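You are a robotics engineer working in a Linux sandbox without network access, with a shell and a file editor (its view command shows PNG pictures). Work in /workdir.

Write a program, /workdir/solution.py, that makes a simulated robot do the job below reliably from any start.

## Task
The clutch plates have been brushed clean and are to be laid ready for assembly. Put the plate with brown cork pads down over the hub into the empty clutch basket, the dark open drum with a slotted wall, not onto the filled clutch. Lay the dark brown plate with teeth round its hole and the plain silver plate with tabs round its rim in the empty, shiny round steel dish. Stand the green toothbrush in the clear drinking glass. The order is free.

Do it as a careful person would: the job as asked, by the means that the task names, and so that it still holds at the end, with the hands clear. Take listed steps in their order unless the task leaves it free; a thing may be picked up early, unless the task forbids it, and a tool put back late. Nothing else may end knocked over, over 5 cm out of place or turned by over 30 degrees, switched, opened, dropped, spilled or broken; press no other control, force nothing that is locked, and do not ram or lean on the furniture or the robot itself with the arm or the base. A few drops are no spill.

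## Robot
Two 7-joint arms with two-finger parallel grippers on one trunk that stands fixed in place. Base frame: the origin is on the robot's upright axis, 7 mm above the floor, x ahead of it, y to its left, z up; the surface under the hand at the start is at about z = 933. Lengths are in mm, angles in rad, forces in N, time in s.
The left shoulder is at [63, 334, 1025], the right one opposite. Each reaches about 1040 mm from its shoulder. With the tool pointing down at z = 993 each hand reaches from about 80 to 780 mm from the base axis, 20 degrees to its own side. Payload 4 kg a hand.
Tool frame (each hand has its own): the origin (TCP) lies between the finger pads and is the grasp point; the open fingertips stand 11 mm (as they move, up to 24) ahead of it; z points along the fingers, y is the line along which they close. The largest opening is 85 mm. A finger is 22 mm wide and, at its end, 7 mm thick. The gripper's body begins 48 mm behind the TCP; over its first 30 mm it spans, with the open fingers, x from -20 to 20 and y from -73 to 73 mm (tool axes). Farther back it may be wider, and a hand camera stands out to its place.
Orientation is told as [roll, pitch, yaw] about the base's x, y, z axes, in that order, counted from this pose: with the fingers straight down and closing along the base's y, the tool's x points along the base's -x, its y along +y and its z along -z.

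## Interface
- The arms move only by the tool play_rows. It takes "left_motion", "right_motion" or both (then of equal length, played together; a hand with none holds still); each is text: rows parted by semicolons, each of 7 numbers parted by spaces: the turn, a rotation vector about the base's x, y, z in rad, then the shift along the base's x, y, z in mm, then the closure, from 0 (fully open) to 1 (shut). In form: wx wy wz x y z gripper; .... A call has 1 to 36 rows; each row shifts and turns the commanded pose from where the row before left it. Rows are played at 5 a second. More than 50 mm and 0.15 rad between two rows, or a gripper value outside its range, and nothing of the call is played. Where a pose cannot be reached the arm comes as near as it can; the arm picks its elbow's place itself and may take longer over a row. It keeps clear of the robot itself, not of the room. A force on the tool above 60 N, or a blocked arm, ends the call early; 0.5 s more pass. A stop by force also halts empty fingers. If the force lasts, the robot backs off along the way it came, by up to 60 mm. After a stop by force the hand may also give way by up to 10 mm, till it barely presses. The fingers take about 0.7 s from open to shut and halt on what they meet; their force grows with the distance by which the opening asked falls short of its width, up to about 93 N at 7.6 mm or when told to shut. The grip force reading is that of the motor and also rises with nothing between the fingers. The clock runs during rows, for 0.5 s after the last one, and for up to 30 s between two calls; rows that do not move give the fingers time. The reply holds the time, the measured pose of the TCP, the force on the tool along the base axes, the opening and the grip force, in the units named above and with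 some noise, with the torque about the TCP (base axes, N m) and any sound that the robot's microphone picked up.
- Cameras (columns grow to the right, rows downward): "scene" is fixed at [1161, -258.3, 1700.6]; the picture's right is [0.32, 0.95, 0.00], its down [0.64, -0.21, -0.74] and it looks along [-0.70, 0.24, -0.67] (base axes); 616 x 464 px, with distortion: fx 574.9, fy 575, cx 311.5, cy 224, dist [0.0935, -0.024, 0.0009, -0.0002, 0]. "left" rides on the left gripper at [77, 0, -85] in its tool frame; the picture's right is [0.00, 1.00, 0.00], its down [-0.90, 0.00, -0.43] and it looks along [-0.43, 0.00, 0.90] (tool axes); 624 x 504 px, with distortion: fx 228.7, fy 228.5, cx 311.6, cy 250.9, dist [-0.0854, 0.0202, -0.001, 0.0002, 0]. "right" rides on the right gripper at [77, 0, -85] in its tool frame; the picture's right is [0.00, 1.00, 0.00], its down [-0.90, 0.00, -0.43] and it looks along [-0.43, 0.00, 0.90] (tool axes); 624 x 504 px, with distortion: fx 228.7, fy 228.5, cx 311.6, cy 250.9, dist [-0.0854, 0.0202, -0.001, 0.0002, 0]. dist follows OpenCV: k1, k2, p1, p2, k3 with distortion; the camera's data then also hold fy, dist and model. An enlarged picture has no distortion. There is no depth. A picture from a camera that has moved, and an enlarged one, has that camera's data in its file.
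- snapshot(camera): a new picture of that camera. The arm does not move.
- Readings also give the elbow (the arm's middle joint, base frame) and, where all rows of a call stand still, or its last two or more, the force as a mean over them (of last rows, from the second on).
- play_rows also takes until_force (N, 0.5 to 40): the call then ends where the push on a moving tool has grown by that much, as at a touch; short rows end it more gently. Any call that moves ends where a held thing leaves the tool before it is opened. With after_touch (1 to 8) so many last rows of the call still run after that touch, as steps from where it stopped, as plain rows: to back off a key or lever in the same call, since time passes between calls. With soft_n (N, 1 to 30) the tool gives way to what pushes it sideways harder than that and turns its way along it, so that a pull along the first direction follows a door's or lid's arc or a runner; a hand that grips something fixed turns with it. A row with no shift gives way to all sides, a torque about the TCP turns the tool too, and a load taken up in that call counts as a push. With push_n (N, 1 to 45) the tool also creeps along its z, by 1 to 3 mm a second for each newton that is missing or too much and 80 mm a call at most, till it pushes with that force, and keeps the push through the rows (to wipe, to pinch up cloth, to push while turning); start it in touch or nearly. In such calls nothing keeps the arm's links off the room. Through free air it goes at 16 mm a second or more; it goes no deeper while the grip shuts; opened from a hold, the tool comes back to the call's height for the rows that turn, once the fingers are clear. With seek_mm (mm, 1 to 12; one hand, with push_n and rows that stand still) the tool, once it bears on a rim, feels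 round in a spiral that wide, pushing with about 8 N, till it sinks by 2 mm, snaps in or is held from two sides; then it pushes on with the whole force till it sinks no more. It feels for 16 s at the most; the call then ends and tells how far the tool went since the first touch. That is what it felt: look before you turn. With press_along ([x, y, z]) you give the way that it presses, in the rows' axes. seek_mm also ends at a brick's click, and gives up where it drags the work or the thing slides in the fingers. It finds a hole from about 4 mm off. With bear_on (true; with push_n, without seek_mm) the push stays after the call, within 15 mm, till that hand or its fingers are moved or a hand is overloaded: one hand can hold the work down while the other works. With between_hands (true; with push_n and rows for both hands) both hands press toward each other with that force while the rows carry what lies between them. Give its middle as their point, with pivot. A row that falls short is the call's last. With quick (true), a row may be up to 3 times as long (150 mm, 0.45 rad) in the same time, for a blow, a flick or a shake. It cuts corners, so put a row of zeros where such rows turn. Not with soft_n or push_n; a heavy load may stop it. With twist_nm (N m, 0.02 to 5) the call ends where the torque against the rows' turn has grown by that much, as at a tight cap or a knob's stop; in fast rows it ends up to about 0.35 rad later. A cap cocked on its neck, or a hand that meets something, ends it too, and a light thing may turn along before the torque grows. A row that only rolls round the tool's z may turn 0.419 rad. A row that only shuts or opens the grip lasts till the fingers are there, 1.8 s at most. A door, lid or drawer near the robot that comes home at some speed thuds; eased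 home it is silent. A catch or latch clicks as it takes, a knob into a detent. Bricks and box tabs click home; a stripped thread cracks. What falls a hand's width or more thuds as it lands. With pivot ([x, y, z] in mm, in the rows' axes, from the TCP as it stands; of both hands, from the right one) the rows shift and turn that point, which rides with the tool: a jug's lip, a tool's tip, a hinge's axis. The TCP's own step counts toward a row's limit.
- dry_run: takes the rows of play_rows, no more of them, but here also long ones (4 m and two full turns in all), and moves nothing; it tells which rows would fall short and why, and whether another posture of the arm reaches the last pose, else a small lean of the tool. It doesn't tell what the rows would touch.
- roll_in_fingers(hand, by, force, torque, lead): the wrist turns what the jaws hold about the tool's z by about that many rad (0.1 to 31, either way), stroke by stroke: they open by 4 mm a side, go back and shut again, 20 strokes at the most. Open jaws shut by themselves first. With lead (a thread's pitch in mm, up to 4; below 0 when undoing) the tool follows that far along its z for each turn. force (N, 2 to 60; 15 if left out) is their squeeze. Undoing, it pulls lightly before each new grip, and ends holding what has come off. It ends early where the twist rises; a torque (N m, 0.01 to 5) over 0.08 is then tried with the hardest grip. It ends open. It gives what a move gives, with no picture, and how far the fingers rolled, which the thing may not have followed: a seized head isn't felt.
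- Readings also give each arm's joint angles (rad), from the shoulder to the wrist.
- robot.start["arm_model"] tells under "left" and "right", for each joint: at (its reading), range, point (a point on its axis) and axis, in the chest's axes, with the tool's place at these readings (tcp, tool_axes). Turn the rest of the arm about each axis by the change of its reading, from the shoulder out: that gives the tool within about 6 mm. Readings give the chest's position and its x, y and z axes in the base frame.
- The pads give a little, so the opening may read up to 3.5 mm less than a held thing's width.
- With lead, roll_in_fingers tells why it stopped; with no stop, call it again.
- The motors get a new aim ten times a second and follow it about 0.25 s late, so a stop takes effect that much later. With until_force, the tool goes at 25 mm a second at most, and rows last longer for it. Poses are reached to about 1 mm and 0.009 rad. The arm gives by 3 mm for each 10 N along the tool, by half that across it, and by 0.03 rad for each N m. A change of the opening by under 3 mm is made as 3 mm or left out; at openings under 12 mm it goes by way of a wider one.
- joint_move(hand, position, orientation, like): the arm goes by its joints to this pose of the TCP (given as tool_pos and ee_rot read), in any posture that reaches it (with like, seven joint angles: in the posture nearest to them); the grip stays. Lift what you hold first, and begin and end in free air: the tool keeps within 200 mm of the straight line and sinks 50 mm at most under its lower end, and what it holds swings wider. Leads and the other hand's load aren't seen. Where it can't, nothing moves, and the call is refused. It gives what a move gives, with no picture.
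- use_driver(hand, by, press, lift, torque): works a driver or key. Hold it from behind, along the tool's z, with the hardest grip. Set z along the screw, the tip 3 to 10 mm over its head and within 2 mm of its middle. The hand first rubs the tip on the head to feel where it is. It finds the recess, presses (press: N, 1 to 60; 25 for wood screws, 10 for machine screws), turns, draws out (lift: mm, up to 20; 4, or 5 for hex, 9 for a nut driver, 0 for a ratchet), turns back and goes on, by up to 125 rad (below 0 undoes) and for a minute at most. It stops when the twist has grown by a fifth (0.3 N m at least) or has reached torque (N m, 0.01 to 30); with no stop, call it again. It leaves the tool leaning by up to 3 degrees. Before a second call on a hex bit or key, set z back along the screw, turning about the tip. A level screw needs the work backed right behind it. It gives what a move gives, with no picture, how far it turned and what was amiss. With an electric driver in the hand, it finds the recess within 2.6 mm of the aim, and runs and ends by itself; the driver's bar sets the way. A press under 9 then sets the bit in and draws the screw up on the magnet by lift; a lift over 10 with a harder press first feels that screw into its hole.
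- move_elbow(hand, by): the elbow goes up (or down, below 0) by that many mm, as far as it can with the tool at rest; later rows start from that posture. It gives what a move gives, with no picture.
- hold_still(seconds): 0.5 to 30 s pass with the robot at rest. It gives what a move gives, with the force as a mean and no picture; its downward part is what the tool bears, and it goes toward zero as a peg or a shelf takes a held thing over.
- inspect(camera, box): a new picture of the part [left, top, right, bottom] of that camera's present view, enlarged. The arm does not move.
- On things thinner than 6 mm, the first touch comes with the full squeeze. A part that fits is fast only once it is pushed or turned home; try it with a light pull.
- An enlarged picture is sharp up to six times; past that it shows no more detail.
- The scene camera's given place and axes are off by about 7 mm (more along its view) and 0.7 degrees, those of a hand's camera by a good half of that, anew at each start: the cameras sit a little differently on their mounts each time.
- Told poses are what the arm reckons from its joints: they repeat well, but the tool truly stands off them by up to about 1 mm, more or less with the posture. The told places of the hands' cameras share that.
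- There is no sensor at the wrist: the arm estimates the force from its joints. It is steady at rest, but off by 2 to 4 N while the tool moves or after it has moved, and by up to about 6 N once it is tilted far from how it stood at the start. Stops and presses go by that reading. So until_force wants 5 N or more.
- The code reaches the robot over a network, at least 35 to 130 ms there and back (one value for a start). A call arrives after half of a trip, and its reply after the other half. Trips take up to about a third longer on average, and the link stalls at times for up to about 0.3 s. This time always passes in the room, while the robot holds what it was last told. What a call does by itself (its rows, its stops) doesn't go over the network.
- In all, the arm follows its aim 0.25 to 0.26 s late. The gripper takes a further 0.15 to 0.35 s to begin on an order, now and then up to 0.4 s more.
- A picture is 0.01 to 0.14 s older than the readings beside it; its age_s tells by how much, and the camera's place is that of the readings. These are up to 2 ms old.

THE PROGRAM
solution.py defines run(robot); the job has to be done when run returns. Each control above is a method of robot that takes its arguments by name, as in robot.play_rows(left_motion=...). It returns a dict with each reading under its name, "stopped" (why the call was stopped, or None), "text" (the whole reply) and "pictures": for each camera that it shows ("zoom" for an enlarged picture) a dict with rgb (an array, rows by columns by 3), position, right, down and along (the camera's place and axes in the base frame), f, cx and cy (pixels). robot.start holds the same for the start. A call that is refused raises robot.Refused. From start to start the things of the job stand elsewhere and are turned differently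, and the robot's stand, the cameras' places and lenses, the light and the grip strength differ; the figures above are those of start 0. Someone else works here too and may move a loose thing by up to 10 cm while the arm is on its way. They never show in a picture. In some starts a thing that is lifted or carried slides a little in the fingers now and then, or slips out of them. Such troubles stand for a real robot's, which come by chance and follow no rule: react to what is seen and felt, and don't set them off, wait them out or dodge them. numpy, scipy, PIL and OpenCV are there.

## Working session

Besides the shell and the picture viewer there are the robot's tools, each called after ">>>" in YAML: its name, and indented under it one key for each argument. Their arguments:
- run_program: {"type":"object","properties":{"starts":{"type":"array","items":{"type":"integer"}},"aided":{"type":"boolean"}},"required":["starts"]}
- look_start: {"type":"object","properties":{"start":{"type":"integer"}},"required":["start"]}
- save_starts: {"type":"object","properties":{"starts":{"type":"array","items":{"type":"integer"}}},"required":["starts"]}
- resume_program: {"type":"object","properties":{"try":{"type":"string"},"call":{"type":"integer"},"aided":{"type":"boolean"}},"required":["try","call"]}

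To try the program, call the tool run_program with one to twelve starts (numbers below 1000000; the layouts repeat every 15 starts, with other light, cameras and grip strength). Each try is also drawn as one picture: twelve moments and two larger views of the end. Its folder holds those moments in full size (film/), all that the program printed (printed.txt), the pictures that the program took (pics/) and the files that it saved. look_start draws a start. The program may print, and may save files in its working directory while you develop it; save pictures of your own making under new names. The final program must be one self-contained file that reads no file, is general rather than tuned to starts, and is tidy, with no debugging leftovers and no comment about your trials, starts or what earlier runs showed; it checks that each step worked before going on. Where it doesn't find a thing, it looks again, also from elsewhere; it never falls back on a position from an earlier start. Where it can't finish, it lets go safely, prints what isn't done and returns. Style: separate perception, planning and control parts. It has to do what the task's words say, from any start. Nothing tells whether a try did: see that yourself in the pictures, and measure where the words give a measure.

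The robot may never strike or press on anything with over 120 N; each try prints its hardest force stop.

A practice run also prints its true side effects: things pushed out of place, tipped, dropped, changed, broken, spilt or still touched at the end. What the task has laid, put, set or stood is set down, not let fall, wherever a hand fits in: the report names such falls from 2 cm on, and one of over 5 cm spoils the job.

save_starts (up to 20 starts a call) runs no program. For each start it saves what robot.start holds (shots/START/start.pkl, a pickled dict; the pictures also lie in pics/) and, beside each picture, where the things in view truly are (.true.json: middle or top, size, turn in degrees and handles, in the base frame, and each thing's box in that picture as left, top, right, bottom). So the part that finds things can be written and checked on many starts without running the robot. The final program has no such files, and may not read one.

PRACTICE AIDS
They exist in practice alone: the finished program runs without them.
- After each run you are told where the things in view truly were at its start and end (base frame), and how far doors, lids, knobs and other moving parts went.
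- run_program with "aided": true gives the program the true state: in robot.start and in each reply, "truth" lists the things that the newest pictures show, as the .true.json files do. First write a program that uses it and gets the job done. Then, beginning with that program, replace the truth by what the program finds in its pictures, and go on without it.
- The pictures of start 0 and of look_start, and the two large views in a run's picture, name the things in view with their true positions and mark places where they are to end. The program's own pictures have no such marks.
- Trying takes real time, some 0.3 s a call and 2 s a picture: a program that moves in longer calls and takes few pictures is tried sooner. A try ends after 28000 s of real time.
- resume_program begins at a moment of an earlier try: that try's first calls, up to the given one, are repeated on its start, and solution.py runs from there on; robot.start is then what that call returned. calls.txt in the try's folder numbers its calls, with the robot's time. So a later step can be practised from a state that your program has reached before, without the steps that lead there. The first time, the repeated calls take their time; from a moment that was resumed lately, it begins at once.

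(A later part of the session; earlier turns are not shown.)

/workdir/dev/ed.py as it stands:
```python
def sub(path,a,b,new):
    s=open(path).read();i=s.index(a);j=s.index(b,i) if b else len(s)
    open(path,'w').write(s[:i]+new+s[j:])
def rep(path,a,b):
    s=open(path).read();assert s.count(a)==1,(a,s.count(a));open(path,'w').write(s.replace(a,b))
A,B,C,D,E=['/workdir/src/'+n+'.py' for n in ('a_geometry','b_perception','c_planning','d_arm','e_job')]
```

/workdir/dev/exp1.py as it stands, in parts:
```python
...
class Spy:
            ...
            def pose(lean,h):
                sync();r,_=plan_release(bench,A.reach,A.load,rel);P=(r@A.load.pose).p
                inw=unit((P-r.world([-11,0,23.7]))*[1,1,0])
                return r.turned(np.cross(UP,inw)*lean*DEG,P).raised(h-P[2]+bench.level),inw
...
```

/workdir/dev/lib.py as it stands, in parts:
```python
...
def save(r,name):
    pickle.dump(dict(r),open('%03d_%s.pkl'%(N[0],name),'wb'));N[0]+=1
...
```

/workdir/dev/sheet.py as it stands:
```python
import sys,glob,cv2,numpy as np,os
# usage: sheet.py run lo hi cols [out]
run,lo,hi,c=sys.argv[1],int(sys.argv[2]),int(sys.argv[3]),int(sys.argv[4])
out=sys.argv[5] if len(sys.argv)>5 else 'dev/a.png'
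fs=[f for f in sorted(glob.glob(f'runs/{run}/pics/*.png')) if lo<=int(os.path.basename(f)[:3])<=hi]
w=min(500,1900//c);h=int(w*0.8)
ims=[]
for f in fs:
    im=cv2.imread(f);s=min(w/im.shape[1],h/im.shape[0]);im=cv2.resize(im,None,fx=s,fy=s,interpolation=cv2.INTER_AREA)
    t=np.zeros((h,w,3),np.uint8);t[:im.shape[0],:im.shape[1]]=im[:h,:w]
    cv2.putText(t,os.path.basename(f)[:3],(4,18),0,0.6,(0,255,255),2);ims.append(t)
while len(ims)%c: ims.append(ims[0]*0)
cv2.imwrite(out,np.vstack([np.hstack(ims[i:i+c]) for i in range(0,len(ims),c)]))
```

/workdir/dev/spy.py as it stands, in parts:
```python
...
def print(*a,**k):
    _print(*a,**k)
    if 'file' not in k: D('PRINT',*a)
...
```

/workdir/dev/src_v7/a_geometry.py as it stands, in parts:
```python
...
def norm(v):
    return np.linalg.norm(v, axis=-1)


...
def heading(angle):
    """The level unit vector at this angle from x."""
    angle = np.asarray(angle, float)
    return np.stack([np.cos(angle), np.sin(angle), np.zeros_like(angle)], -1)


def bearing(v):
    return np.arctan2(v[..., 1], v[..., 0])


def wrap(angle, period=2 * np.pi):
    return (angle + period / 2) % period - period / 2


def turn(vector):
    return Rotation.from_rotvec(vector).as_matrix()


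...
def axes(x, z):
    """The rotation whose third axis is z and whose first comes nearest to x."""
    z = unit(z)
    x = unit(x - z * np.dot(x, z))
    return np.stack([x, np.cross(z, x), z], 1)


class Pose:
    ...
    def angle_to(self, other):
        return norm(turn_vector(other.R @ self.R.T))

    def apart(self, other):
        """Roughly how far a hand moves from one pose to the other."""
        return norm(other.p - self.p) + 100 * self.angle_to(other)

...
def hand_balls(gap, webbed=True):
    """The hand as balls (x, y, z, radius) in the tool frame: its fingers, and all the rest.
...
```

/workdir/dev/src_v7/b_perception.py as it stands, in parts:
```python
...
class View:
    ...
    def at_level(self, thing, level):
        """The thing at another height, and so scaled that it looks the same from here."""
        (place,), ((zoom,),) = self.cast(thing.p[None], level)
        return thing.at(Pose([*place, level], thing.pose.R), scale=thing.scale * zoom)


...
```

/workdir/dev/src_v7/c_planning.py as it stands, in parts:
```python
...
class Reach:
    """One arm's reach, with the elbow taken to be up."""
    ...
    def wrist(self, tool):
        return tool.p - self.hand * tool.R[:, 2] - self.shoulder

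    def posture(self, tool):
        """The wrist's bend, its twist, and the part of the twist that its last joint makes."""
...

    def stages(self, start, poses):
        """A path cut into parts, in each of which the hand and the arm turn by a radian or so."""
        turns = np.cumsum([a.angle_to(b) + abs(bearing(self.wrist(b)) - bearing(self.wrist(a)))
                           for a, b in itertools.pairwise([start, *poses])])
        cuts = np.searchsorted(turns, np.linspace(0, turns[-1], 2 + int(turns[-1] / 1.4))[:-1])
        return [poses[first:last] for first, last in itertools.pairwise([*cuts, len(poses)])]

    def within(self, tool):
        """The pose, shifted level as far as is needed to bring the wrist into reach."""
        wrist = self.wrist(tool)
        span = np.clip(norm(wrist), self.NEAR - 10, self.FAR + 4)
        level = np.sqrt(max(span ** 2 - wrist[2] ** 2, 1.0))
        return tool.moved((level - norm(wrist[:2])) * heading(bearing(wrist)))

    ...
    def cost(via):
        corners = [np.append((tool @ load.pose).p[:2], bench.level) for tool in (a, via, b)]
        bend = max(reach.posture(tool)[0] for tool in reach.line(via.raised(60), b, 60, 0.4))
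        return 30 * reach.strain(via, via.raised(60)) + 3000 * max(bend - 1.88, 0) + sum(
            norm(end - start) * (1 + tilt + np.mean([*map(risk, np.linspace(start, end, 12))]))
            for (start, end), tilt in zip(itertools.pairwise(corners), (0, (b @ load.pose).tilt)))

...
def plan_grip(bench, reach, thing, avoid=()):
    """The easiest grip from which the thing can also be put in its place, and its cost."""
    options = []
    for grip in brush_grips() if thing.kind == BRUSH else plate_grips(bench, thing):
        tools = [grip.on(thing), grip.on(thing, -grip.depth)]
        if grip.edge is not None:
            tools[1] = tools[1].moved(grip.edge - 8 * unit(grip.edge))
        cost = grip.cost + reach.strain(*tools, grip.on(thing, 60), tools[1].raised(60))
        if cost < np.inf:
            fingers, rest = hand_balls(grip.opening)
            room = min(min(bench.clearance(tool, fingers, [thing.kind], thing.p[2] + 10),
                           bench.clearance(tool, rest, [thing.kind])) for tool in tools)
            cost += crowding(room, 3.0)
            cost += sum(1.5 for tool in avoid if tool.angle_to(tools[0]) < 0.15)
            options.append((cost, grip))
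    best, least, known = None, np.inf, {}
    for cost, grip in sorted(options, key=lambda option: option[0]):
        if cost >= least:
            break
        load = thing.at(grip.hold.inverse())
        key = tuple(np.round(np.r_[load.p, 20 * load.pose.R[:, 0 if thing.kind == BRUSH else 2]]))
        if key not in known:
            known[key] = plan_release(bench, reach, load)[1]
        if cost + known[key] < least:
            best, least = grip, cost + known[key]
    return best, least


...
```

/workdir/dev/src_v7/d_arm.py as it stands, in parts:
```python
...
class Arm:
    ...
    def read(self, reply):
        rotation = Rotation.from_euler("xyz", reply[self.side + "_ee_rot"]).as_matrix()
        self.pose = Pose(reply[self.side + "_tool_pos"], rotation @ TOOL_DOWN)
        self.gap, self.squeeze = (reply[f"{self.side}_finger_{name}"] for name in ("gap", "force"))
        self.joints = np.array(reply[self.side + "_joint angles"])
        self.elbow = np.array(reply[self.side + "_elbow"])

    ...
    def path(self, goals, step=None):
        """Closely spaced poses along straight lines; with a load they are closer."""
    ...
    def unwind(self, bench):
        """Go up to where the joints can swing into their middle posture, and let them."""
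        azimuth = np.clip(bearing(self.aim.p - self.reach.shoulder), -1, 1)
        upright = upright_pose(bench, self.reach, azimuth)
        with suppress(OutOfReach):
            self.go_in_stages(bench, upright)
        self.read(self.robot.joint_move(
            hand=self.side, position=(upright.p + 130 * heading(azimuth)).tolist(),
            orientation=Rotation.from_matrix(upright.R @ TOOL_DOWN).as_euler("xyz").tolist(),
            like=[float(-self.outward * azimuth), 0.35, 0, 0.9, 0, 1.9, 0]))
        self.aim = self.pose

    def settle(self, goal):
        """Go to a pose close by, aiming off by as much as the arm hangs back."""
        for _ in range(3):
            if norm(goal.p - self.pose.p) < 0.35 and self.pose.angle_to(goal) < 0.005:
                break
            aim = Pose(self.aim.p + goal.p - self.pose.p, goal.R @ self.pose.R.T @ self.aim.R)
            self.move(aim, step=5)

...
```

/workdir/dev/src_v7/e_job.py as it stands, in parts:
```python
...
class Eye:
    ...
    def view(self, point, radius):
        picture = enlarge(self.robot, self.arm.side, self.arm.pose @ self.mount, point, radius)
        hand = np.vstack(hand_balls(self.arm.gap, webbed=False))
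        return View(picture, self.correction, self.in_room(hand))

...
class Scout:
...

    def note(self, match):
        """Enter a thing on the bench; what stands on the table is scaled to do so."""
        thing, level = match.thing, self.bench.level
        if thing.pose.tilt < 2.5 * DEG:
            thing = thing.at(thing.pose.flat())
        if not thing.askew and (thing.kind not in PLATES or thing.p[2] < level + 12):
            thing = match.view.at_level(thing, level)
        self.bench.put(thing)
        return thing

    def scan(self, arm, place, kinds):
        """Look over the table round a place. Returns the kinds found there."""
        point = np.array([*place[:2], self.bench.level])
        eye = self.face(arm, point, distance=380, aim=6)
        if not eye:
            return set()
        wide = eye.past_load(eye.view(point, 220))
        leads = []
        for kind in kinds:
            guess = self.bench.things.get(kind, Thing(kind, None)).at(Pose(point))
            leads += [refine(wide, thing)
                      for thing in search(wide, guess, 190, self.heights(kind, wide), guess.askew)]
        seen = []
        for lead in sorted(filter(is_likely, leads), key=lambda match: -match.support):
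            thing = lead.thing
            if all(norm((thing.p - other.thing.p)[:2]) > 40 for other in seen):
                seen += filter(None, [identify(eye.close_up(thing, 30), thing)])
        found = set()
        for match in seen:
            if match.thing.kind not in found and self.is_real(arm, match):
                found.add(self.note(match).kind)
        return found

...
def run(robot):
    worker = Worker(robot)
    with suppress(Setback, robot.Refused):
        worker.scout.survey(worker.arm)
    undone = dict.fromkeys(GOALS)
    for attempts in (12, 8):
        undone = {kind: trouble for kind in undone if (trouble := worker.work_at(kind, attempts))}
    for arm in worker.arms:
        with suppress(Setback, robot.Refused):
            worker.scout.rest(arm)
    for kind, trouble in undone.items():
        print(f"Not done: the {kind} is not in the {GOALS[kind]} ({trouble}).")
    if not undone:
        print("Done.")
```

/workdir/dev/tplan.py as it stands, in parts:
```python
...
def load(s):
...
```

>>> resume_program:
  try: "040_start125"
  call: 230

```text
start 125: the program ran to its end; ended at 276 s after 1 calls; force stops 0; side effects: toothed plate is still touched; picture: runs/042_start125/film.png
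truly, at the start (base frame, mm): cork-lined clutch plate middle [735.0, 219.0, 949.0], turned 22.0 degrees; clutch basket top [518.0, 54.0, 950.0], turned -96.0 degrees; toothed clutch plate middle [426.0, -137.0, 993.0], turned -96.0 degrees; steel parts dish middle [673.0, -4.0, 969.0], turned -96.0 degrees; tabbed clutch plate middle [478.0, 231.0, 998.0], turned -96.0 degrees; green toothbrush middle [324.0, 85.0, 955.0], turned -77.0 degrees; tumbler middle [332.0, -348.0, 994.0], turned 134.0 degrees; wood offcut middle [426.0, -137.0, 970.0], turned -6.0 degrees; empty clutch basket middle [518.0, 54.0, 973.0], turned -96.0 degrees; hardwood board middle [674.0, -214.0, 954.0], turned -96.0 degrees; red rag middle [700.0, -187.0, 965.0], its own corners [[569.0, -135.0, 961.0], [628.0, -272.0, 961.0], [807.0, -278.0, 959.0], [726.0, -91.0, 955.0]], 54% lying open
truly, at the end (base frame, mm): cork-lined clutch plate middle [735.0, 219.0, 949.0], turned 22.0 degrees; clutch basket top [518.0, 54.0, 950.0], turned -96.0 degrees; toothed clutch plate middle [669.0, 12.0, 1030.0], turned -115.0 degrees; steel parts dish middle [673.0, -4.0, 969.0], turned -96.0 degrees; tabbed clutch plate middle [676.0, -2.0, 962.0], turned -39.0 degrees; green toothbrush middle [324.0, 85.0, 955.0], turned -77.0 degrees; tumbler middle [332.0, -348.0, 994.0], turned 134.0 degrees; empty clutch basket middle [518.0, 54.0, 973.0], turned -96.0 degrees; red rag middle [700.0, -187.0, 965.0], its own corners [[569.0, -135.0, 961.0], [628.0, -272.0, 961.0], [807.0, -278.0, 959.0], [726.0, -91.0, 955.0]], 54% lying open; hardwood board middle [674.0, -214.0, 954.0], turned -96.0 degrees; wood offcut middle [508.0, 236.0, 973.0], turned -96.0 degrees; wood offcut middle [426.0,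 -137.0, 970.0], turned -6.0 degrees; assembled clutch middle [933.0, -64.0, 974.0], turned -84.0 degrees; oiling brush middle [463.0, -609.0, 955.0], turned 84.0 degrees; carburettor body middle [953.0, 215.0, 978.0], turned -118.0 degrees; gear cluster middle [1015.0, 49.0, 992.0], turned -96.0 degrees
truly, parts that move: idle screw of the near carburettor turns from 0 (shut) to 720 (open) degrees: 0 at the start, 0 to 0 on the way, 0 at the end
{'left_tool_pos': [630.7, 17.2, 1052.9], 'left_ee_rot': [0.08, 0.984, 1.859], 'left_finger_gap': 21.6, 'left_joint angles': [-0.476, 1.269, -1.724, 1.396, 0.846, 0.874, 0.48], 'left_elbow': [409.0, 525.1, 1156.0]} stopped in row 12 (left hand): the arm was blocked (upper arm on something outside); the commanded pose is now the measured one ['the left upper arm leant on something, up to 57 N']
```

>>> resume_program:
  try: "040_start125"
  call: 231

```text
start 125: the program ran to its end; ended at 279 s after 1 calls; force stops 0; side effects: toothed plate is still touched; picture: runs/043_start125/film.png
truly, at the start (base frame, mm): cork-lined clutch plate middle [735.0, 219.0, 949.0], turned 22.0 degrees; clutch basket top [518.0, 54.0, 950.0], turned -96.0 degrees; toothed clutch plate middle [426.0, -137.0, 993.0], turned -96.0 degrees; steel parts dish middle [673.0, -4.0, 969.0], turned -96.0 degrees; tabbed clutch plate middle [478.0, 231.0, 998.0], turned -96.0 degrees; green toothbrush middle [324.0, 85.0, 955.0], turned -77.0 degrees; tumbler middle [332.0, -348.0, 994.0], turned 134.0 degrees; wood offcut middle [426.0, -137.0, 970.0], turned -6.0 degrees; empty clutch basket middle [518.0, 54.0, 973.0], turned -96.0 degrees; hardwood board middle [674.0, -214.0, 954.0], turned -96.0 degrees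; red rag middle [700.0, -187.0, 965.0], its own corners [[569.0, -135.0, 961.0], [628.0, -272.0, 961.0], [807.0, -278.0, 959.0], [726.0, -91.0, 955.0]], 54% lying open
truly, at the end (base frame, mm): cork-lined clutch plate middle [735.0, 219.0, 949.0], turned 22.0 degrees; clutch basket top [518.0, 54.0, 950.0], turned -96.0 degrees; toothed clutch plate middle [489.0, -45.0, 987.0], turned -103.0 degrees; steel parts dish middle [673.0, -4.0, 969.0], turned -96.0 degrees; tabbed clutch plate middle [676.0, -2.0, 962.0], turned -39.0 degrees; green toothbrush middle [324.0, 85.0, 955.0], turned -77.0 degrees; tumbler middle [332.0, -348.0, 994.0], turned 134.0 degrees; wood offcut middle [426.0, -137.0, 970.0], turned -6.0 degrees; empty clutch basket middle [518.0, 54.0, 973.0], turned -96.0 degrees; hardwood board middle [674.0, -214.0, 954.0], turned -96.0 degrees; red rag middle [700.0, -187.0, 965.0], its own corners [[569.0, -135.0, 961.0], [628.0, -272.0, 961.0], [807.0, -278.0, 959.0], [726.0, -91.0, 955.0]], 54% lying open; wood offcut middle [508.0, 236.0, 973.0], turned -96.0 degrees; oiling brush middle [463.0, -609.0, 955.0], turned 84.0 degrees; white carrier bag middle [639.0, -374.0, 959.0]; steel wash tray middle [569.0, -611.0, 985.0], turned -96.0 degrees
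{'left_tool_pos': [449.8, -49.1, 1009.2], 'left_ee_rot': [0.003, 1.002, 2.002], 'left_finger_gap': 21.6, 'left_joint angles': [-0.22, 0.459, -0.899, 2.168, 0.894, -0.265, -0.291], 'left_elbow': [236.0, 377.1, 1404.0]} None []
```

```bash
cd /workdir && cat > dev/swiv.py <<'E'
import pickle,numpy as np,glob,sys
sys.path.insert(0,'.')
exec(''.join(open(f).read() for f in sorted(glob.glob('src/*.py'))))
np.set_printoptions(precision=2,suppress=True,linewidth=200)
S=pickle.load(open('shots/5/start.pkl','rb'))
R={h:Reach(S,h) for h in('left','right')}
def P(r,h): return Pose(r[h+'_tool_pos'],Rotation.from_euler('xyz',r[h+'_ee_rot']).as_matrix()@TOOL_DOWN)
def sw(h,t,e): return bearing((np.array(e)-R[h].shoulder)@axes(UP,R[h].wrist(t)))
rows=[]
for f in sorted(glob.glob('runs/%s*/trace.pkl'%(sys.argv[1] if len(sys.argv)>1 else '03'))):
    try: T=pickle.load(open(f,'rb'))
    except Exception: continue
    for a,b in zip(T,T[1:]):
        if b['call']=='play_rows' and not b['r']['stopped']:
            h='right' if 'right_motion' in b['kw'] else 'left'
            A,B=P(a['r'],h),P(b['r'],h)
            if A.apart(B)<25: continue
            M=np.array([[float(x) for x in r.split()] for r in b['kw'][h+'_motion'].split(';')])
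            ps=[A]
            for m in M: ps.append(Pose(ps[-1].p+m[3:6],turn(m[:3])@ps[-1].R))
            po=np.array([R[h].posture(p) for p in ps])
            j5=po[:,1]-po[:,2]
            d5=wrap(np.diff(j5))
            t=norm(M[:,:3]).sum()+abs(bearing(R[h].wrist(A))-bearing(R[h].wrist(B)))
            s0=sw(h,A,a['r'][h+'_elbow']);s1=sw(h,B,b['r'][h+'_elbow'])
            rows.append((t,s0,s1,d5.sum(),abs(d5).sum(),po[:,0].min(),norm(R[h].wrist(B)),bearing(R[h].wrist(B))-bearing(R[h].wrist(A)),wrap(np.diff(po[:,2])).sum(),b['r'][h+'_elbow'][2],b['r'][h+'_elbow'][1],f[5:-10],b['n'],b['lab'][:20]))
X=np.array([r[:11] for r in rows]);np.save('dev/swiv.npy',X)
print(len(X),'t s0 s1 d5 |d5| minbend span dbear d7 ez ey')
for i in np.argsort(-abs(X[:,2]))[:22]: print(X[i],rows[i][11:])
print()
for i in np.argsort(-abs(X[:,2]-X[:,1]))[:14]: print(X[i],rows[i][11:])
y=X[:,2]-X[:,1]
for cols in([3],[3,7],[3,7,8],[3,7,8,1]):
    c=np.linalg.lstsq(X[:,cols],y,rcond=None)[0];print(cols,c,np.std(y),np.std(y-X[:,cols]@c),np.percentile(abs(y-X[:,cols]@c),[99,99.9]))
E
python3 dev/swiv.py
```

```text
7316 t s0 s1 d5 |d5| minbend span dbear d7 ez ey
[   0.98    0.23    1.34    0.99    0.99    0.09  551.39   -0.28   -1.57 1186.     -3.1 ] ('035_start118', 366, 'go_in_stages<travel<')
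[   1.1     0.19   -1.24   -2.15    2.15    0.16  685.17    0.47    2.49 1130.1   384.9 ] ('031_start106', 970, 'go_in_stages<travel<')
[   1.05   -0.24   -1.15   -0.96    0.96    0.29  577.61    0.34    1.57 1201.2   635.1 ] ('031_start113', 841, 'go_in_stages<travel<')
[   1.19    0.45   -1.09    2.7     3.28    0.08  541.6     0.57   -2.01 1263.    479.1 ] ('034_start54', 161, 'go_in_stages<travel<')
[   1.23   -0.4    -1.05   -0.51    0.51    0.63  569.89    0.1     1.29 1272.1   497.1 ] ('035_start110', 70, 'go_in_stages<travel<')
[   1.35   -0.36   -1.04   -0.6     0.6     0.57  503.38    0.21    1.51 1293.1   530.9 ] ('039_start5', 67, 'go_in_stages<travel<')
[   1.24    0.19    1.02    0.82    0.84    0.25  454.85   -0.61   -1.69 1306.1    15.9 ] ('031_start109', 69, 'go_in_stages<travel<')
[   1.34   -0.44   -1.     -1.31    1.31    0.78  529.92    0.31    1.95 1245.    612.  ] ('037_start113', 490, 'go_in_stages<travel<')
[   1.2    -0.46   -0.99   -0.67    0.67    1.18  699.33    0.44    1.17 1269.9   199.1 ] ('038_start2', 28, 'go_in_stages<travel<')
[   1.47   -0.23   -0.98   -0.67    0.85    0.53  534.02    0.17    1.69 1294.    532.9 ] ('031_start106', 91, 'go_in_stages<travel<')
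[   0.72   -1.41   -0.97    0.25    0.25    1.08  537.96   -0.1    -0.78 1302.9   512.  ] ('038_start5', 241, 'go_in_stages<travel<')
[   0.29   -0.78   -0.97   -0.01    0.01    0.88  531.24    0.03    0.2  1309.9   529.9 ] ('038_start106', 281, '_drop<travel<bring_d')
[   1.03   -0.45   -0.97   -0.42    0.42    0.87  563.67    0.12    1.08 1281.9   544.  ] ('037_start113', 75, 'go_in_stages<travel<')
[   0.     -0.97   -0.96    0.05    0.05    1.1   562.33   -0.     -0.13 1330.1   516.2 ] ('038_start106', 285, 'recover<work_at<<lam')
[   1.01   -0.41   -0.95   -0.13    0.31    0.59  531.01    0.09    0.86 1300.1   529.  ] ('037_start106', 87, 'go_in_stages<travel<')
[   0.     -0.94   -0.94    0.06    0.06    1.03  552.5    -0.     -0.13 1336.    496.1 ] ('032_start45', 310, 'recover<work_at<<lam')
[   2.38    0.21   -0.94   -1.73    1.73    0.23  520.74    0.42    3.29 1316.8   507.2 ] ('032_start45', 306, '_drop<travel<bring_d')
[   1.13   -0.32    0.94    1.76    1.76    0.24  705.68   -0.61   -2.13 1144.      2.  ] ('035_start113', 749, 'go_in_stages<travel<')
[   0.8    -0.46   -0.93   -0.69    0.69    0.93  617.85    0.18    1.04 1222.1   601.9 ] ('031_start113', 351, 'go_in_stages<travel<')
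[   0.75    0.43    0.93    0.88    0.88    0.8   559.36   -0.19   -1.2  1256.     37.2 ] ('035_start113', 417, 'go_in_stages<travel<')
[   0.88    0.47    0.92    0.52    0.52    1.08  595.38   -0.16   -1.02 1236.     34.1 ] ('037_start118', 564, 'go_in_stages<travel<')
[   0.84    0.42    0.92    0.67    0.67    0.91  570.89   -0.21   -1.1  1247.     43.9 ] ('031_start106', 815, 'go_in_stages<travel<')

[   1.19    0.45   -1.09    2.7     3.28    0.08  541.6     0.57   -2.01 1263.    479.1 ] ('034_start54', 161, 'go_in_stages<travel<')
[   1.1     0.19   -1.24   -2.15    2.15    0.16  685.17    0.47    2.49 1130.1   384.9 ] ('031_start106', 970, 'go_in_stages<travel<')
[   1.13   -0.32    0.94    1.76    1.76    0.24  705.68   -0.61   -2.13 1144.      2.  ] ('035_start113', 749, 'go_in_stages<travel<')
[   1.16    0.4    -0.85   -1.81    1.82    0.21  675.03    0.68    2.2  1239.1   416.  ] ('035_start113', 752, 'go_in_stages<travel<')
[   2.38    0.21   -0.94   -1.73    1.73    0.23  520.74    0.42    3.29 1316.8   507.2 ] ('032_start45', 306, '_drop<travel<bring_d')
[   0.98    0.23    1.34    0.99    0.99    0.09  551.39   -0.28   -1.57 1186.     -3.1 ] ('035_start118', 366, 'go_in_stages<travel<')
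[   2.23    0.29   -0.78   -1.72    1.72    0.3   514.18    0.3     3.16 1345.9   499.9 ] ('038_start106', 280, '_drop<travel<bring_d')
[   2.42    0.29   -0.78   -1.77    1.77    0.26  489.67    0.42    3.37 1357.    493.1 ] ('038_start9', 227, '_drop<travel<bring_d')
[   2.09    0.37   -0.63   -1.75    1.75    0.26  568.71    0.23    3.1  1352.9   440.2 ] ('038_start5', 200, '_drop<travel<bring_d')
[   2.25    0.27   -0.72   -1.78    1.8     0.27  488.3     0.39    3.27 1367.2   482.  ] ('032_start54', 264, '_drop<travel<bring_d')
[   1.7     0.46   -0.47   -1.78    1.85    0.3   479.21    0.3     2.86 1400.1   430.  ] ('032_start50', 247, '_drop<travel<bring_d')
[   1.05   -0.24   -1.15   -0.96    0.96    0.29  577.61    0.34    1.57 1201.2   635.1 ] ('031_start113', 841, 'go_in_stages<travel<')
[   1.08   -0.43    0.47    1.37    1.37    0.44  672.27   -0.56   -1.78 1271.      6.9 ] ('035_start113', 783, 'go_in_stages<travel<')
[   1.35   -0.17    0.7     1.46    1.46    0.7   563.     -0.35   -1.98 1271.9    86.1 ] ('037_start113', 317, 'go_in_stages<travel<')
[3] [0.41] 0.20229836915830496 0.11996446137283802 [0.49 0.85]
[3, 7] [0.42 0.03] 0.20229836915830496 0.11982444232433899 [0.49 0.85]
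[3, 7, 8] [ 0.22  0.03 -0.12] 0.20229836915830496 0.11470216501755642 [0.48 0.82]
[3, 7, 8, 1] [ 0.22  0.02 -0.12 -0.09] 0.20229836915830496 0.1132213985835126 [0.46 0.81]
```

```bash
cd /workdir && cat dev/x_trial4.py; cat dev/trials4.py; python3 dev/trials4.py 037 2>&1 | tail -30; cat dev/x_pinch.py
```

```text
# experiment: many pinches of one thin plate on the table
_LIMIT=1100;_rng=np.random.default_rng();_P={};_R=[]
_pg=plate_grips
def plate_grips(bench,plate):
    if not _P: 
        yield from _pg(bench,plate);return
    inner=(27.5 if plate.kind==TOOTHED else 29.1)*plate.scale;outer=50*plate.scale;w=outer-inner
    hole=RING[plate.kind][0]*plate.scale;W=outer-hole
    for az,side in itertools.product(np.arange(0,360,AZIMUTH_STEP[plate.kind])+_P['az'],(-90,90)):
        yield Grip(pinch_pose(heading(az*DEG)*(outer-W/2),heading((az+side)*DEG),_P['pitch']*DEG,w),W+9,w-_P['sq'],0)
def _choose(kind):
    far=_S[1].bench.things[DISH].p[0]>800
    return dict(mode='pinch',pitch=_rng.choice([45,51] if far else [57,62]),press=(0,4)[len(_R)%2],sq=_rng.choice([2.5,6.5]),az=30 if kind==TABBED else _rng.choice([0,7.5]))
def _trial(w,kind,spot,thing):
    arm=w.arm;_P.update(_choose(kind));rec=dict(_P,kind=kind,res='?')
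    grip,_=plan_grip(w.bench,arm.reach,thing)
    if grip is None: raise Setback('no room')
    arm.opening=grip.opening;w.scout.travel(arm,grip.on(thing,40));thing=w.look_again(thing).thing
    arm.move(grip.on(thing,14),step=12);thing=w.touch_down(thing,grip);_R.append(rec);rec['n']=_S[0].n;rec['yaw']=arm.pose.yaw/DEG;rec['roll']=arm.pose.R[2,1]*1000
    w.taken_from=T=arm.pose;f=lambda k:_S[0].last[arm.side+k]
    rec['res']='close';arm.set_fingers(grip.squeeze,T.raised(-_P['press']))
    rec.update(gap=arm.gap,w=grip.squeeze+_P['sq'],F=f('_finger_force'),Fz=f('_force')[2],rise=arm.pose.p[2]-T.p[2])
    if f('_finger_force')<8: raise Setback('missed')
    arm.load=thing.at(arm.pose.inverse()@thing.pose,askew=True);w.bench.absent.add(kind)
    rec['res']='lift';arm.move(T.raised(10),step=3)
    if _S[0].T[kind]['centre'][2]<thing.p[2]+5: raise Setback('not lifted')
    rec['res']='still';arm.play([arm.aim.raised(.3*(i%2)) for i in range(25)])
    rec['res']='shake';C=T.moved((spot-thing.p)*(1,1,0));mid=spot+UP*18
    way=[C.moved(d).turned(UP*a,mid) for d,a in(((0,0,20),0),((25,10,25),.2),((-25,10,15),-.2),((0,25,25),.2),((0,-15,15),-.2))]
    arm.move(*way,*way,C.raised(10))
    if _S[0].T[kind]['centre'][2]<thing.p[2]+5: raise Setback('gone')
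    rec['res']='ok';arm.move(C.raised(1.5),step=4);w.let_go(8);arm.move(arm.aim.raised(30),step=15)
    return w.bench.things[kind].at(Pose([*w.bench.things[kind].p[:2],thing.p[2]],w.bench.things[kind].pose.R),askew=False)
def _run(robot):
    w=Worker(robot);w.scout.survey(w.arm);spot=w.bench.things[CORK].p+(0,10,0)
    kind=TABBED if w.bench.things[DISH].p[0]>800 else TOOTHED
    w.work_at(CORK,4)
    for _ in range(4):
        try:
            t=w.find_stray(kind);w.pick(t,plan_grip(w.bench,w.arm.reach,t)[0]);arm=w.arm
            now=arm.aim@arm.load.pose;G=arm.aim.moved(spot+UP*11-now.p)
            G=min((G.turned(UP*a,spot) for a in np.arange(0,6.2,.3)),key=lambda t:arm.reach.strain(t,t.raised(60))+crowding(w.bench.clearance(t,np.vstack(hand_balls(40)),above=w.bench.level+5),3))
            w.scout.travel(arm,G.raised(50));arm.feel(G,step=5);w.let_go(8);arm.move(arm.aim.raised(50));break
        except Setback as e: print(e);w.recover()
    thing=None
    while True:
        try: thing=_trial(w,kind,spot,thing or w.scout.locate(w.arm,kind))
        except Setback as e: D('setback',e);_R and _R[-1].setdefault('why',str(e));thing=None;w.recover()
        pickle.dump(_R,open('trials.pkl','wb'))
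import pickle,glob,sys,re,numpy as np
for f in sorted(glob.glob(f'runs/{sys.argv[1]}_*/trials.pkl')):
    r=pickle.load(open(f,'rb'));print(f,r[0]['kind'],'Fz',np.mean([x['Fz'] for x in r if x['press'] and 'Fz' in x]).round())
    for key in sorted({(x['pitch'],x['press']) for x in r}):
        print(' ',*key,' '.join('%s%s(s%.0f a%d F%.0f y%d r%.0f)'%(x['res'][:2].upper() if x['res']=='ok' else x['res'][:2],''.join(re.findall(r'row (\d+)',x.get('why',''))),x['sq'],x['az'],x.get('F',0),x['yaw'],x['roll']) for x in sorted(r,key=lambda x:(x['sq'],x['az'])) if (x['pitch'],x['press'])==key))
runs/037_start106/trials.pkl toothed plate Fz 7.0
  57 0 cl3(s2 a0 F0 y51 r-1) cl3(s2 a0 F0 y54 r-0) sh21(s2 a7 F17 y56 r1) li4(s2 a7 F16 y56 r0) li(s2 a7 F11 y76 r0) li4(s2 a7 F16 y58 r0) cl(s6 a0 F0 y75 r1) cl(s6 a0 F0 y54 r1) st5(s6 a7 F34 y59 r1) st8(s6 a7 F33 y47 r-4)
  57 4 sh5(s2 a0 F18 y54 r1) li5(s2 a0 F18 y84 r0) sh19(s2 a7 F18 y67 r0) st1(s2 a7 F17 y64 r-0) OK(s6 a0 F38 y56 r0) sh9(s6 a0 F32 y59 r1) cl(s6 a0 F0 y80 r0) sh11(s6 a7 F40 y71 r0) sh7(s6 a7 F39 y61 r0)
  62 0 cl3(s2 a0 F0 y63 r0) cl1(s2 a0 F0 y60 r0) sh8(s6 a0 F34 y60 r4) cl(s6 a0 F0 y75 r-0) cl3(s6 a0 F0 y84 r0) sh22(s6 a7 F39 y66 r0) cl3(s6 a7 F0 y62 r0)
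  62 4 sh8(s2 a7 F18 y69 r1) sh3(s2 a7 F18 y63 r1) sh(s2 a7 F18 y81 r4) li5(s6 a0 F38 y67 r0) cl3(s6 a0 F0 y63 r1) li5(s6 a0 F34 y57 r0) cl(s6 a0 F0 y62 r1) li3(s6 a0 F33 y70 r0)
runs/037_start113/trials.pkl toothed plate Fz 5.0
  57 0 cl3(s2 a0 F0 y57 r3) cl3(s2 a0 F0 y53 r3) sh8(s2 a0 F16 y59 r3) OK(s2 a7 F16 y57 r3) sh17(s2 a7 F16 y48 r3) st9(s2 a7 F16 y52 r-2) OK(s6 a0 F27 y60 r-1) sh19(s6 a0 F24 y-42 r2) cl(s6 a0 F0 y36 r4)
  57 4 sh21(s2 a0 F16 y55 r0) sh7(s2 a7 F16 y40 r2) st2(s2 a7 F16 y-41 r-5) li5(s2 a7 F16 y60 r3) sh18(s6 a0 F28 y65 r3) sh10(s6 a0 F49 y62 r1) li5(s6 a7 F27 y53 r-1) OK(s6 a7 F28 y43 r2)
  62 0 cl(s2 a0 F3 y49 r-1) sh5(s2 a0 F15 y59 r1) cl2(s2 a0 F0 y51 r2) cl(s6 a0 F0 y51 r2) cl(s6 a0 F0 y50 r1) cl(s6 a0 F0 y58 r2) OK(s6 a7 F26 y33 r-1)
  62 4 sh6(s2 a0 F16 y50 r0) sh16(s2 a7 F16 y45 r2) sh15(s6 a0 F27 y38 r3) li5(s6 a0 F26 y50 r2) li5(s6 a7 F27 y49 r3) OK(s6 a7 F27 y53 r2) li5(s6 a7 F27 y52 r3)
runs/037_start118/trials.pkl toothed plate Fz 9.0
  57 0 li4(s2 a0 F15 y58 r0) OK(s2 a7 F31 y59 r-1) cl2(s2 a7 F0 y60 r0) sh10(s2 a7 F31 y56 r-1) OK(s6 a0 F32 y59 r0) sh7(s6 a7 F31 y55 r1) sh6(s6 a7 F52 y43 r-3)
  57 4 li4(s2 a0 F15 y51 r3) cl3(s2 a0 F0 y51 r1) sh24(s2 a0 F17 y56 r-1) OK(s6 a0 F51 y43 r-0) li1(s6 a0 F28 y43 r1) cl3(s6 a0 F0 y48 r4) sh14(s6 a7 F34 y-34 r0) cl3(s6 a7 F0 y57 r-0) OK(s6 a7 F31 y52 r3)
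  62 0 li4(s2 a0 F19 y51 r1) OK(s2 a0 F17 y43 r0) cl1(s2 a7 F0 y54 r0) cl3(s2 a7 F0 y55 r0) sh9(s6 a0 F36 y47 r1) cl2(s6 a0 F0 y49 r1) cl2(s6 a0 F0 y49 r1) cl(s6 a7 F0 y54 r0) cl2(s6 a7 F0 y43 r6) sh6(s6 a7 F36 y49 r-1)
  62 4 OK(s2 a0 F34 y47 r1) li5(s2 a0 F18 y44 r0) OK(s2 a7 F16 y56 r0) cl3(s6 a0 F0 y48 r1) OK(s6 a0 F41 y53 r0) cl(s6 a7 F8 y56 r0) cl3(s6 a7 F0 y60 r-0) cl(s6 a7 F0 y58 r1)
runs/037_start47/trials.pkl tabbed plate Fz 3.0
  45 0 li(s2 a30 F18 y29 r0) cl(s2 a30 F0 y-29 r-4) cl(s2 a30 F0 y30 r0) cl(s2 a30 F0 y30 r1) cl(s2 a30 F0 y31 r2) cl(s2 a30 F0 y-28 r0) cl(s2 a30 F0 y-36 r0) cl(s2 a30 F0 y-36 r1) cl(s2 a30 F0 y-36 r-4) cl(s2 a30 F0 y-36 r-1) cl(s2 a30 F0 y-36 r2) li(s6 a30 F50 y30 r0) cl(s6 a30 F0 y30 r-3) cl(s6 a30 F0 y-36 r-4) cl(s6 a30 F0 y-36 r-7) cl(s6 a30 F0 y-36 r-3)
  45 4 cl(s2 a30 F0 y30 r8) cl(s2 a30 F0 y-28 r-3) li(s2 a30 F24 y-35 r-1) cl(s2 a30 F0 y-36 r0) cl(s2 a30 F0 y-36 r0) cl(s2 a30 F0 y-36 r-4) cl(s2 a30 F0 y-36 r-1) cl(s2 a30 F0 y-36 r-5) cl(s2 a30 F0 y-36 r-5) cl(s2 a30 F0 y-36 r-1) cl(s2 a30 F0 y-36 r-2) li(s6 a30 F46 y29 r0) cl(s6 a30 F0 y30 r2) cl3(s6 a30 F0 y-35 r2) cl(s6 a30 F0 y-36 r4) cl(s6 a30 F1 y-36 r-4) cl(s6 a30 F0 y-36 r-3)
  51 0 cl(s2 a30 F0 y31 r2) cl(s2 a30 F1 y24 r0) cl(s2 a30 F0 y-36 r-3) cl(s2 a30 F0 y-36 r-3) cl(s2 a30 F0 y-36 r-1) cl(s2 a30 F0 y-36 r-1) cl(s2 a30 F0 y23 r-3) cl(s6 a30 F0 y30 r3) cl(s6 a30 F0 y30 r0) cl(s6 a30 F0 y30 r1) cl(s6 a30 F0 y24 r3) cl(s6 a30 F0 y-36 r-3) cl(s6 a30 F0 y-36 r-6) cl(s6 a30 F0 y-36 r-1) cl(s6 a30 F0 y-36 r-1)
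  51 4 li(s2 a30 F19 y30 r0) cl(s2 a30 F0 y30 r-1) cl(s2 a30 F0 y30 r0) cl(s2 a30 F0 y23 r-1) cl(s2 a30 F0 y-36 r-3) cl(s2 a30 F0 y23 r-4) cl(s6 a30 F0 y30 r-1) cl(s6 a30 F0 y30 r3) cl(s6 a30 F0 y30 r3) cl(s6 a30 F0 y31 r1) cl(s6 a30 F1 y31 r0) cl(s6 a30 F0 y-36 r1) cl(s6 a30 F0 y-36 r-3) cl(s6 a30 F0 y23 r-1)
# experiment: thin plates only, by the shallow pinch
_pg=plate_grips
def plate_grips(bench,plate): return [g for g in _pg(bench,plate) if not g.depth]
_wa=Worker.work_at
Worker.work_at=lambda s,k,n:_wa(s,k,min(n,3)) if k in (TABBED,TOOTHED) and n>5 else None
def _held(r,w):
    a=w.arm;L=a.load;tip=np.array([-11,0,fingertip(a.gap)])
    D('  held gap %.1f F %.0f depth %.2f'%(a.gap,_S[0].last[a.side+'_finger_force'],-L.pose.local(tip)[2]),'n',np.round(L.pose.R[:,2],3).tolist())
wrapf(Worker,'check_load',_held)
_LIMIT=400
```

```bash
cd /workdir && grep -n "mode" dev/x_trial.py dev/x_trial2.py dev/x_trial3.py | cut -c1-260; for r in 035 036; do python3 - $r <<'E'
import pickle,glob,sys,collections
for f in sorted(glob.glob(f'runs/{sys.argv[1]}_*/trials.pkl')+(glob.glob('runs/031_*/trials.pkl') if sys.argv[1]=='035' else [])):
    r=pickle.load(open(f,'rb'))
    if not r: continue
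    c=collections.defaultdict(collections.Counter)
    for x in r: c[(x.get('mode'),int(x.get('pitch',0)))][x['res']]+=1
    print(f,r[0]['kind'],{k:dict(v) for k,v in sorted(c.items())})
E
done
```

```text
dev/x_trial2.py:9:    if _P['mode']=='spread':
dev/x_trial2.py:18:    mode,pitch=[('spread',0),('pinch',63),('spread',25),('pinch',57),('spread',50)][len(_R)%5 if _rng.random()<.8 else _rng.integers(5)]
dev/x_trial2.py:19:    return dict(mode=mode,pitch=pitch,press=_rng.choice([0,2.5]),sq=6.5 if mode=='pinch' else _rng.choice([1.5,4,8]),az=30 if kind==TABBED else 7.5)
dev/x_trial2.py:29:    if _P['mode']=='pinch' and arm.gap<grip.squeeze+1.8: raise Setback('missed')
dev/x_trial2.py:57:Worker.let_go=lambda w,d:_lg(w,-8 if _P.get('mode')=='spread' else d)
dev/x_trial3.py:12:    return dict(mode='soft',pitch=_rng.choice([30,45,57]),press=_rng.choice([0,1.5]),sq=0,want=_rng.choice([2,6]),az=30 if kind==TABBED else 7.5)
runs/031_start106/trials.pkl tabbed plate {(None, 25): {'close': 19, 'lift': 1}, (None, 45): {'close': 10, 'shake': 5, 'ok': 3, 'lift': 5}, (None, 58): {'shake': 3, 'ok': 2, 'close': 2}}
runs/031_start107/trials.pkl tabbed plate {(None, 45): {'ok': 3, 'shake': 10, 'lift': 1}, (None, 58): {'shake': 1}}
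runs/031_start109/trials.pkl toothed plate {(None, 25): {'close': 15, 'lift': 1, 'shake': 1}, (None, 45): {'lift': 2, 'ok': 14, 'close': 1}, (None, 58): {'ok': 19}}
runs/031_start110/trials.pkl tabbed plate {(None, 25): {'lift': 4, 'close': 13}, (None, 45): {'ok': 18, 'lift': 1}, (None, 58): {'ok': 18}}
runs/031_start113/trials.pkl toothed plate {(None, 25): {'close': 22}, (None, 45): {'shake': 5, 'lift': 1, 'close': 14, 'ok': 3}, (None, 58): {'ok': 3, 'shake': 7, 'lift': 2}}
runs/031_start118/trials.pkl toothed plate {(None, 25): {'ok': 1, 'close': 11, 'shake': 1, 'lift': 4}, (None, 45): {'ok': 3, 'shake': 8, 'lift': 1, 'close': 3}, (None, 58): {'ok': 7, 'shake': 9, 'lift': 2, 'close': 1}}
runs/035_start110/trials.pkl tabbed plate {('pinch', 57): {'ok': 9}, ('pinch', 63): {'ok': 10}, ('spread', 25): {'lift': 9}, ('spread', 50): {'lift': 9}}
runs/035_start113/trials.pkl toothed plate {('pinch', 57): {'close': 3}, ('pinch', 63): {'lift': 3, 'shake': 1, 'close': 3}, ('spread', 25): {'lift': 7}, ('spread', 50): {'lift': 5}}
runs/035_start118/trials.pkl toothed plate {('pinch', 57): {'shake': 3, 'close': 3, 'ok': 1}, ('pinch', 63): {'ok': 2, 'shake': 3}, ('spread', 25): {'lift': 4}, ('spread', 50): {'lift': 6}}
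runs/036_start113/trials.pkl toothed plate {('soft', 30): {'close': 5, 'lift': 3}, ('soft', 45): {'lift': 2}, ('soft', 57): {'lift': 1, 'close': 1}}
runs/036_start47/trials.pkl tabbed plate {('soft', 30): {'shake': 6, 'close': 2, 'lift': 7}, ('soft', 45): {'ok': 2, 'shake': 2}}
```

```bash
cd /workdir && python3 - <<'E'
exec(open('dev/ed.py').read())
sub(E,'''    def note(self, match):''','''    def scan(self''','''    def note(self, match):
        """Enter a thing on the bench; what stands on the table is scaled to do so."""
        thing, level = match.thing, self.bench.level
        flat = thing.pose.tilt < 2.5 * DEG
        if flat:
            thing = thing.at(thing.pose.flat())
        on_table = not thing.askew
        if thing.kind in PLATES:
            on_table = flat and thing.p[2] < level + (5 if thing.askew else 12)
        if on_table:
            thing = match.view.at_level(thing, level)
        self.bench.put(thing)
        return thing

''')
sub(C,'''    def stages(self''','''    def within(self''','''    def stages(self, start, poses):
        """A path cut into parts, in none of which the hand or the wrist has to turn far."""
        twists = abs(wrap(np.diff([self.posture(tool)[2] for tool in [start, *poses]])))
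        angles = [a.angle_to(b) for a, b in itertools.pairwise([start, *poses])]
        turns = np.cumsum(np.maximum(twists, angles))
        cuts = np.searchsorted(turns, np.linspace(0, turns[-1], 2 + int(turns[-1] / 0.85))[:-1])
        return [poses[first:last] for first, last in itertools.pairwise([*cuts, len(poses)])]

''')
sub(D,'''        self.read(self.robot.joint_move(''','''    def settle''','''        goal = dict(position=(upright.p + 130 * heading(azimuth)).tolist(),
                    orientation=list(Rotation.from_matrix(upright.R @ TOOL_DOWN).as_euler("xyz")),
                    like=[float(-self.outward * azimuth), 0.35, 0, 0.9, 0, 1.9, 0])
        for _ in range(4):
            with suppress(self.robot.Refused):
                self.read(self.robot.joint_move(hand=self.side, **goal))
                self.aim = self.pose
                return

''')
rep(D,'''orientation=list(Rotation.from_matrix(upright.R @ TOOL_DOWN).as_euler("xyz")),
                    like=''','''orientation=angles.tolist(),
                    like=''')
rep(D,'''        goal = dict(position=''','''        angles = Rotation.from_matrix(upright.R @ TOOL_DOWN).as_euler("xyz")
        goal = dict(position=''')
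rep(C,'''        if cost < np.inf:
            fingers, rest = hand_balls(grip.opening)''','''        if cost < np.inf and sum(tool.apart(tools[0]) < 12 for tool in avoid) < 3:
            fingers, rest = hand_balls(grip.opening)''')
rep(C,'''    """The easiest grip from which the thing can also be put in its place, and its cost."""
''','''    """The easiest grip from which the thing can also be put in its place, and its cost.

    avoid lists the tool's poses in grips that failed; none is tried more than three times.
    """
''')
rep(E,'for attempts in (12, 8):','for attempts in (15, 12):')
E
python3 dev/sheet.py 040_start124 55 330 8; sed -n 50,260p runs/040_start124/calls.txt | sed 's/ s play_rows/p/;s/ s inspect/i/' | tr '\n' ';' | cut -c1-1500
```

```text
50 72.3i;51 73.2p;52 73.3i;53 76.3p;54 76.3i;55 79.4p;56 79.5i;57 80.5p;58 80.5i;59 83.5p;60 85.7p;61 85.7i;62 88.4p;63 88.5i;64 90.0p;65 91.9p;66 93.7p;67 93.7i;68 96.2p;69 96.2i;70 97.4p;71 97.4i;72 100.2p;73 102.1p;74 102.2i;75 104.9p;76 104.9i;77 106.2p;78 107.0p;79 107.7p;80 110.1p;81 111.8p;82 111.9i;83 113.1p;84 113.9p;85 114.6p;86 116.7p;87 117.9p;88 119.5p;89 119.5i;90 120.8p;91 121.5p;92 122.2p;93 124.2p;94 125.6p;95 127.1p;96 127.2i;97 128.4p;98 129.2p;99 130.1p;100 132.2p;101 133.5p;102 135.0p;103 135.1i;104 136.3p;105 137.1p;106 137.8p;107 139.7p;108 141.3p;109 142.9p;110 142.9i;111 144.2p;112 144.9p;113 145.7p;114 147.6p;115 149.0p;116 150.8p;117 150.8i;118 152.1p;119 152.8p;120 153.6p;121 155.6p;122 156.9p;123 158.4p;124 158.4i;125 159.7p;126 160.5p;127 161.2p;128 163.1p;129 164.4p;130 165.9p;131 166.0i;132 167.2p;133 168.0p;134 168.7p;135 170.7p;136 172.0p;137 173.5p;138 173.6i;139 174.8p;140 175.6p;141 176.3p;142 178.3p;143 179.6p;144 181.2p;145 181.2i;146 182.6p;147 183.3p;148 184.1p;149 186.2p;150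 187.5p;151 189.0p;152 189.1i;153 190.3p;154 191.1p;155 191.8p;156 193.7p;157 194.9p;158 196.5p;159 196.5i;160 197.8p;161 198.6p;162 199.3p;163 201.3p;164 202.6p;165 204.1p;166 204.2i;167 205.4p;168 206.2p;169 206.9p;170 209.1p;171 210.5p;172 212.1p;173 212.1i;174 213.4p;175 214.1p;176 214.9p;177 217.0p;178 218.3p;179 219.8p;180 219.9i;181 221.2p;182 221.9p;183 222.7p;184 224.9p;185 226.2p;186 228.0p;187 228.0i;188 229.3p;189 230.0p;190 230.8p;191 232.8p;192 234.1p
```

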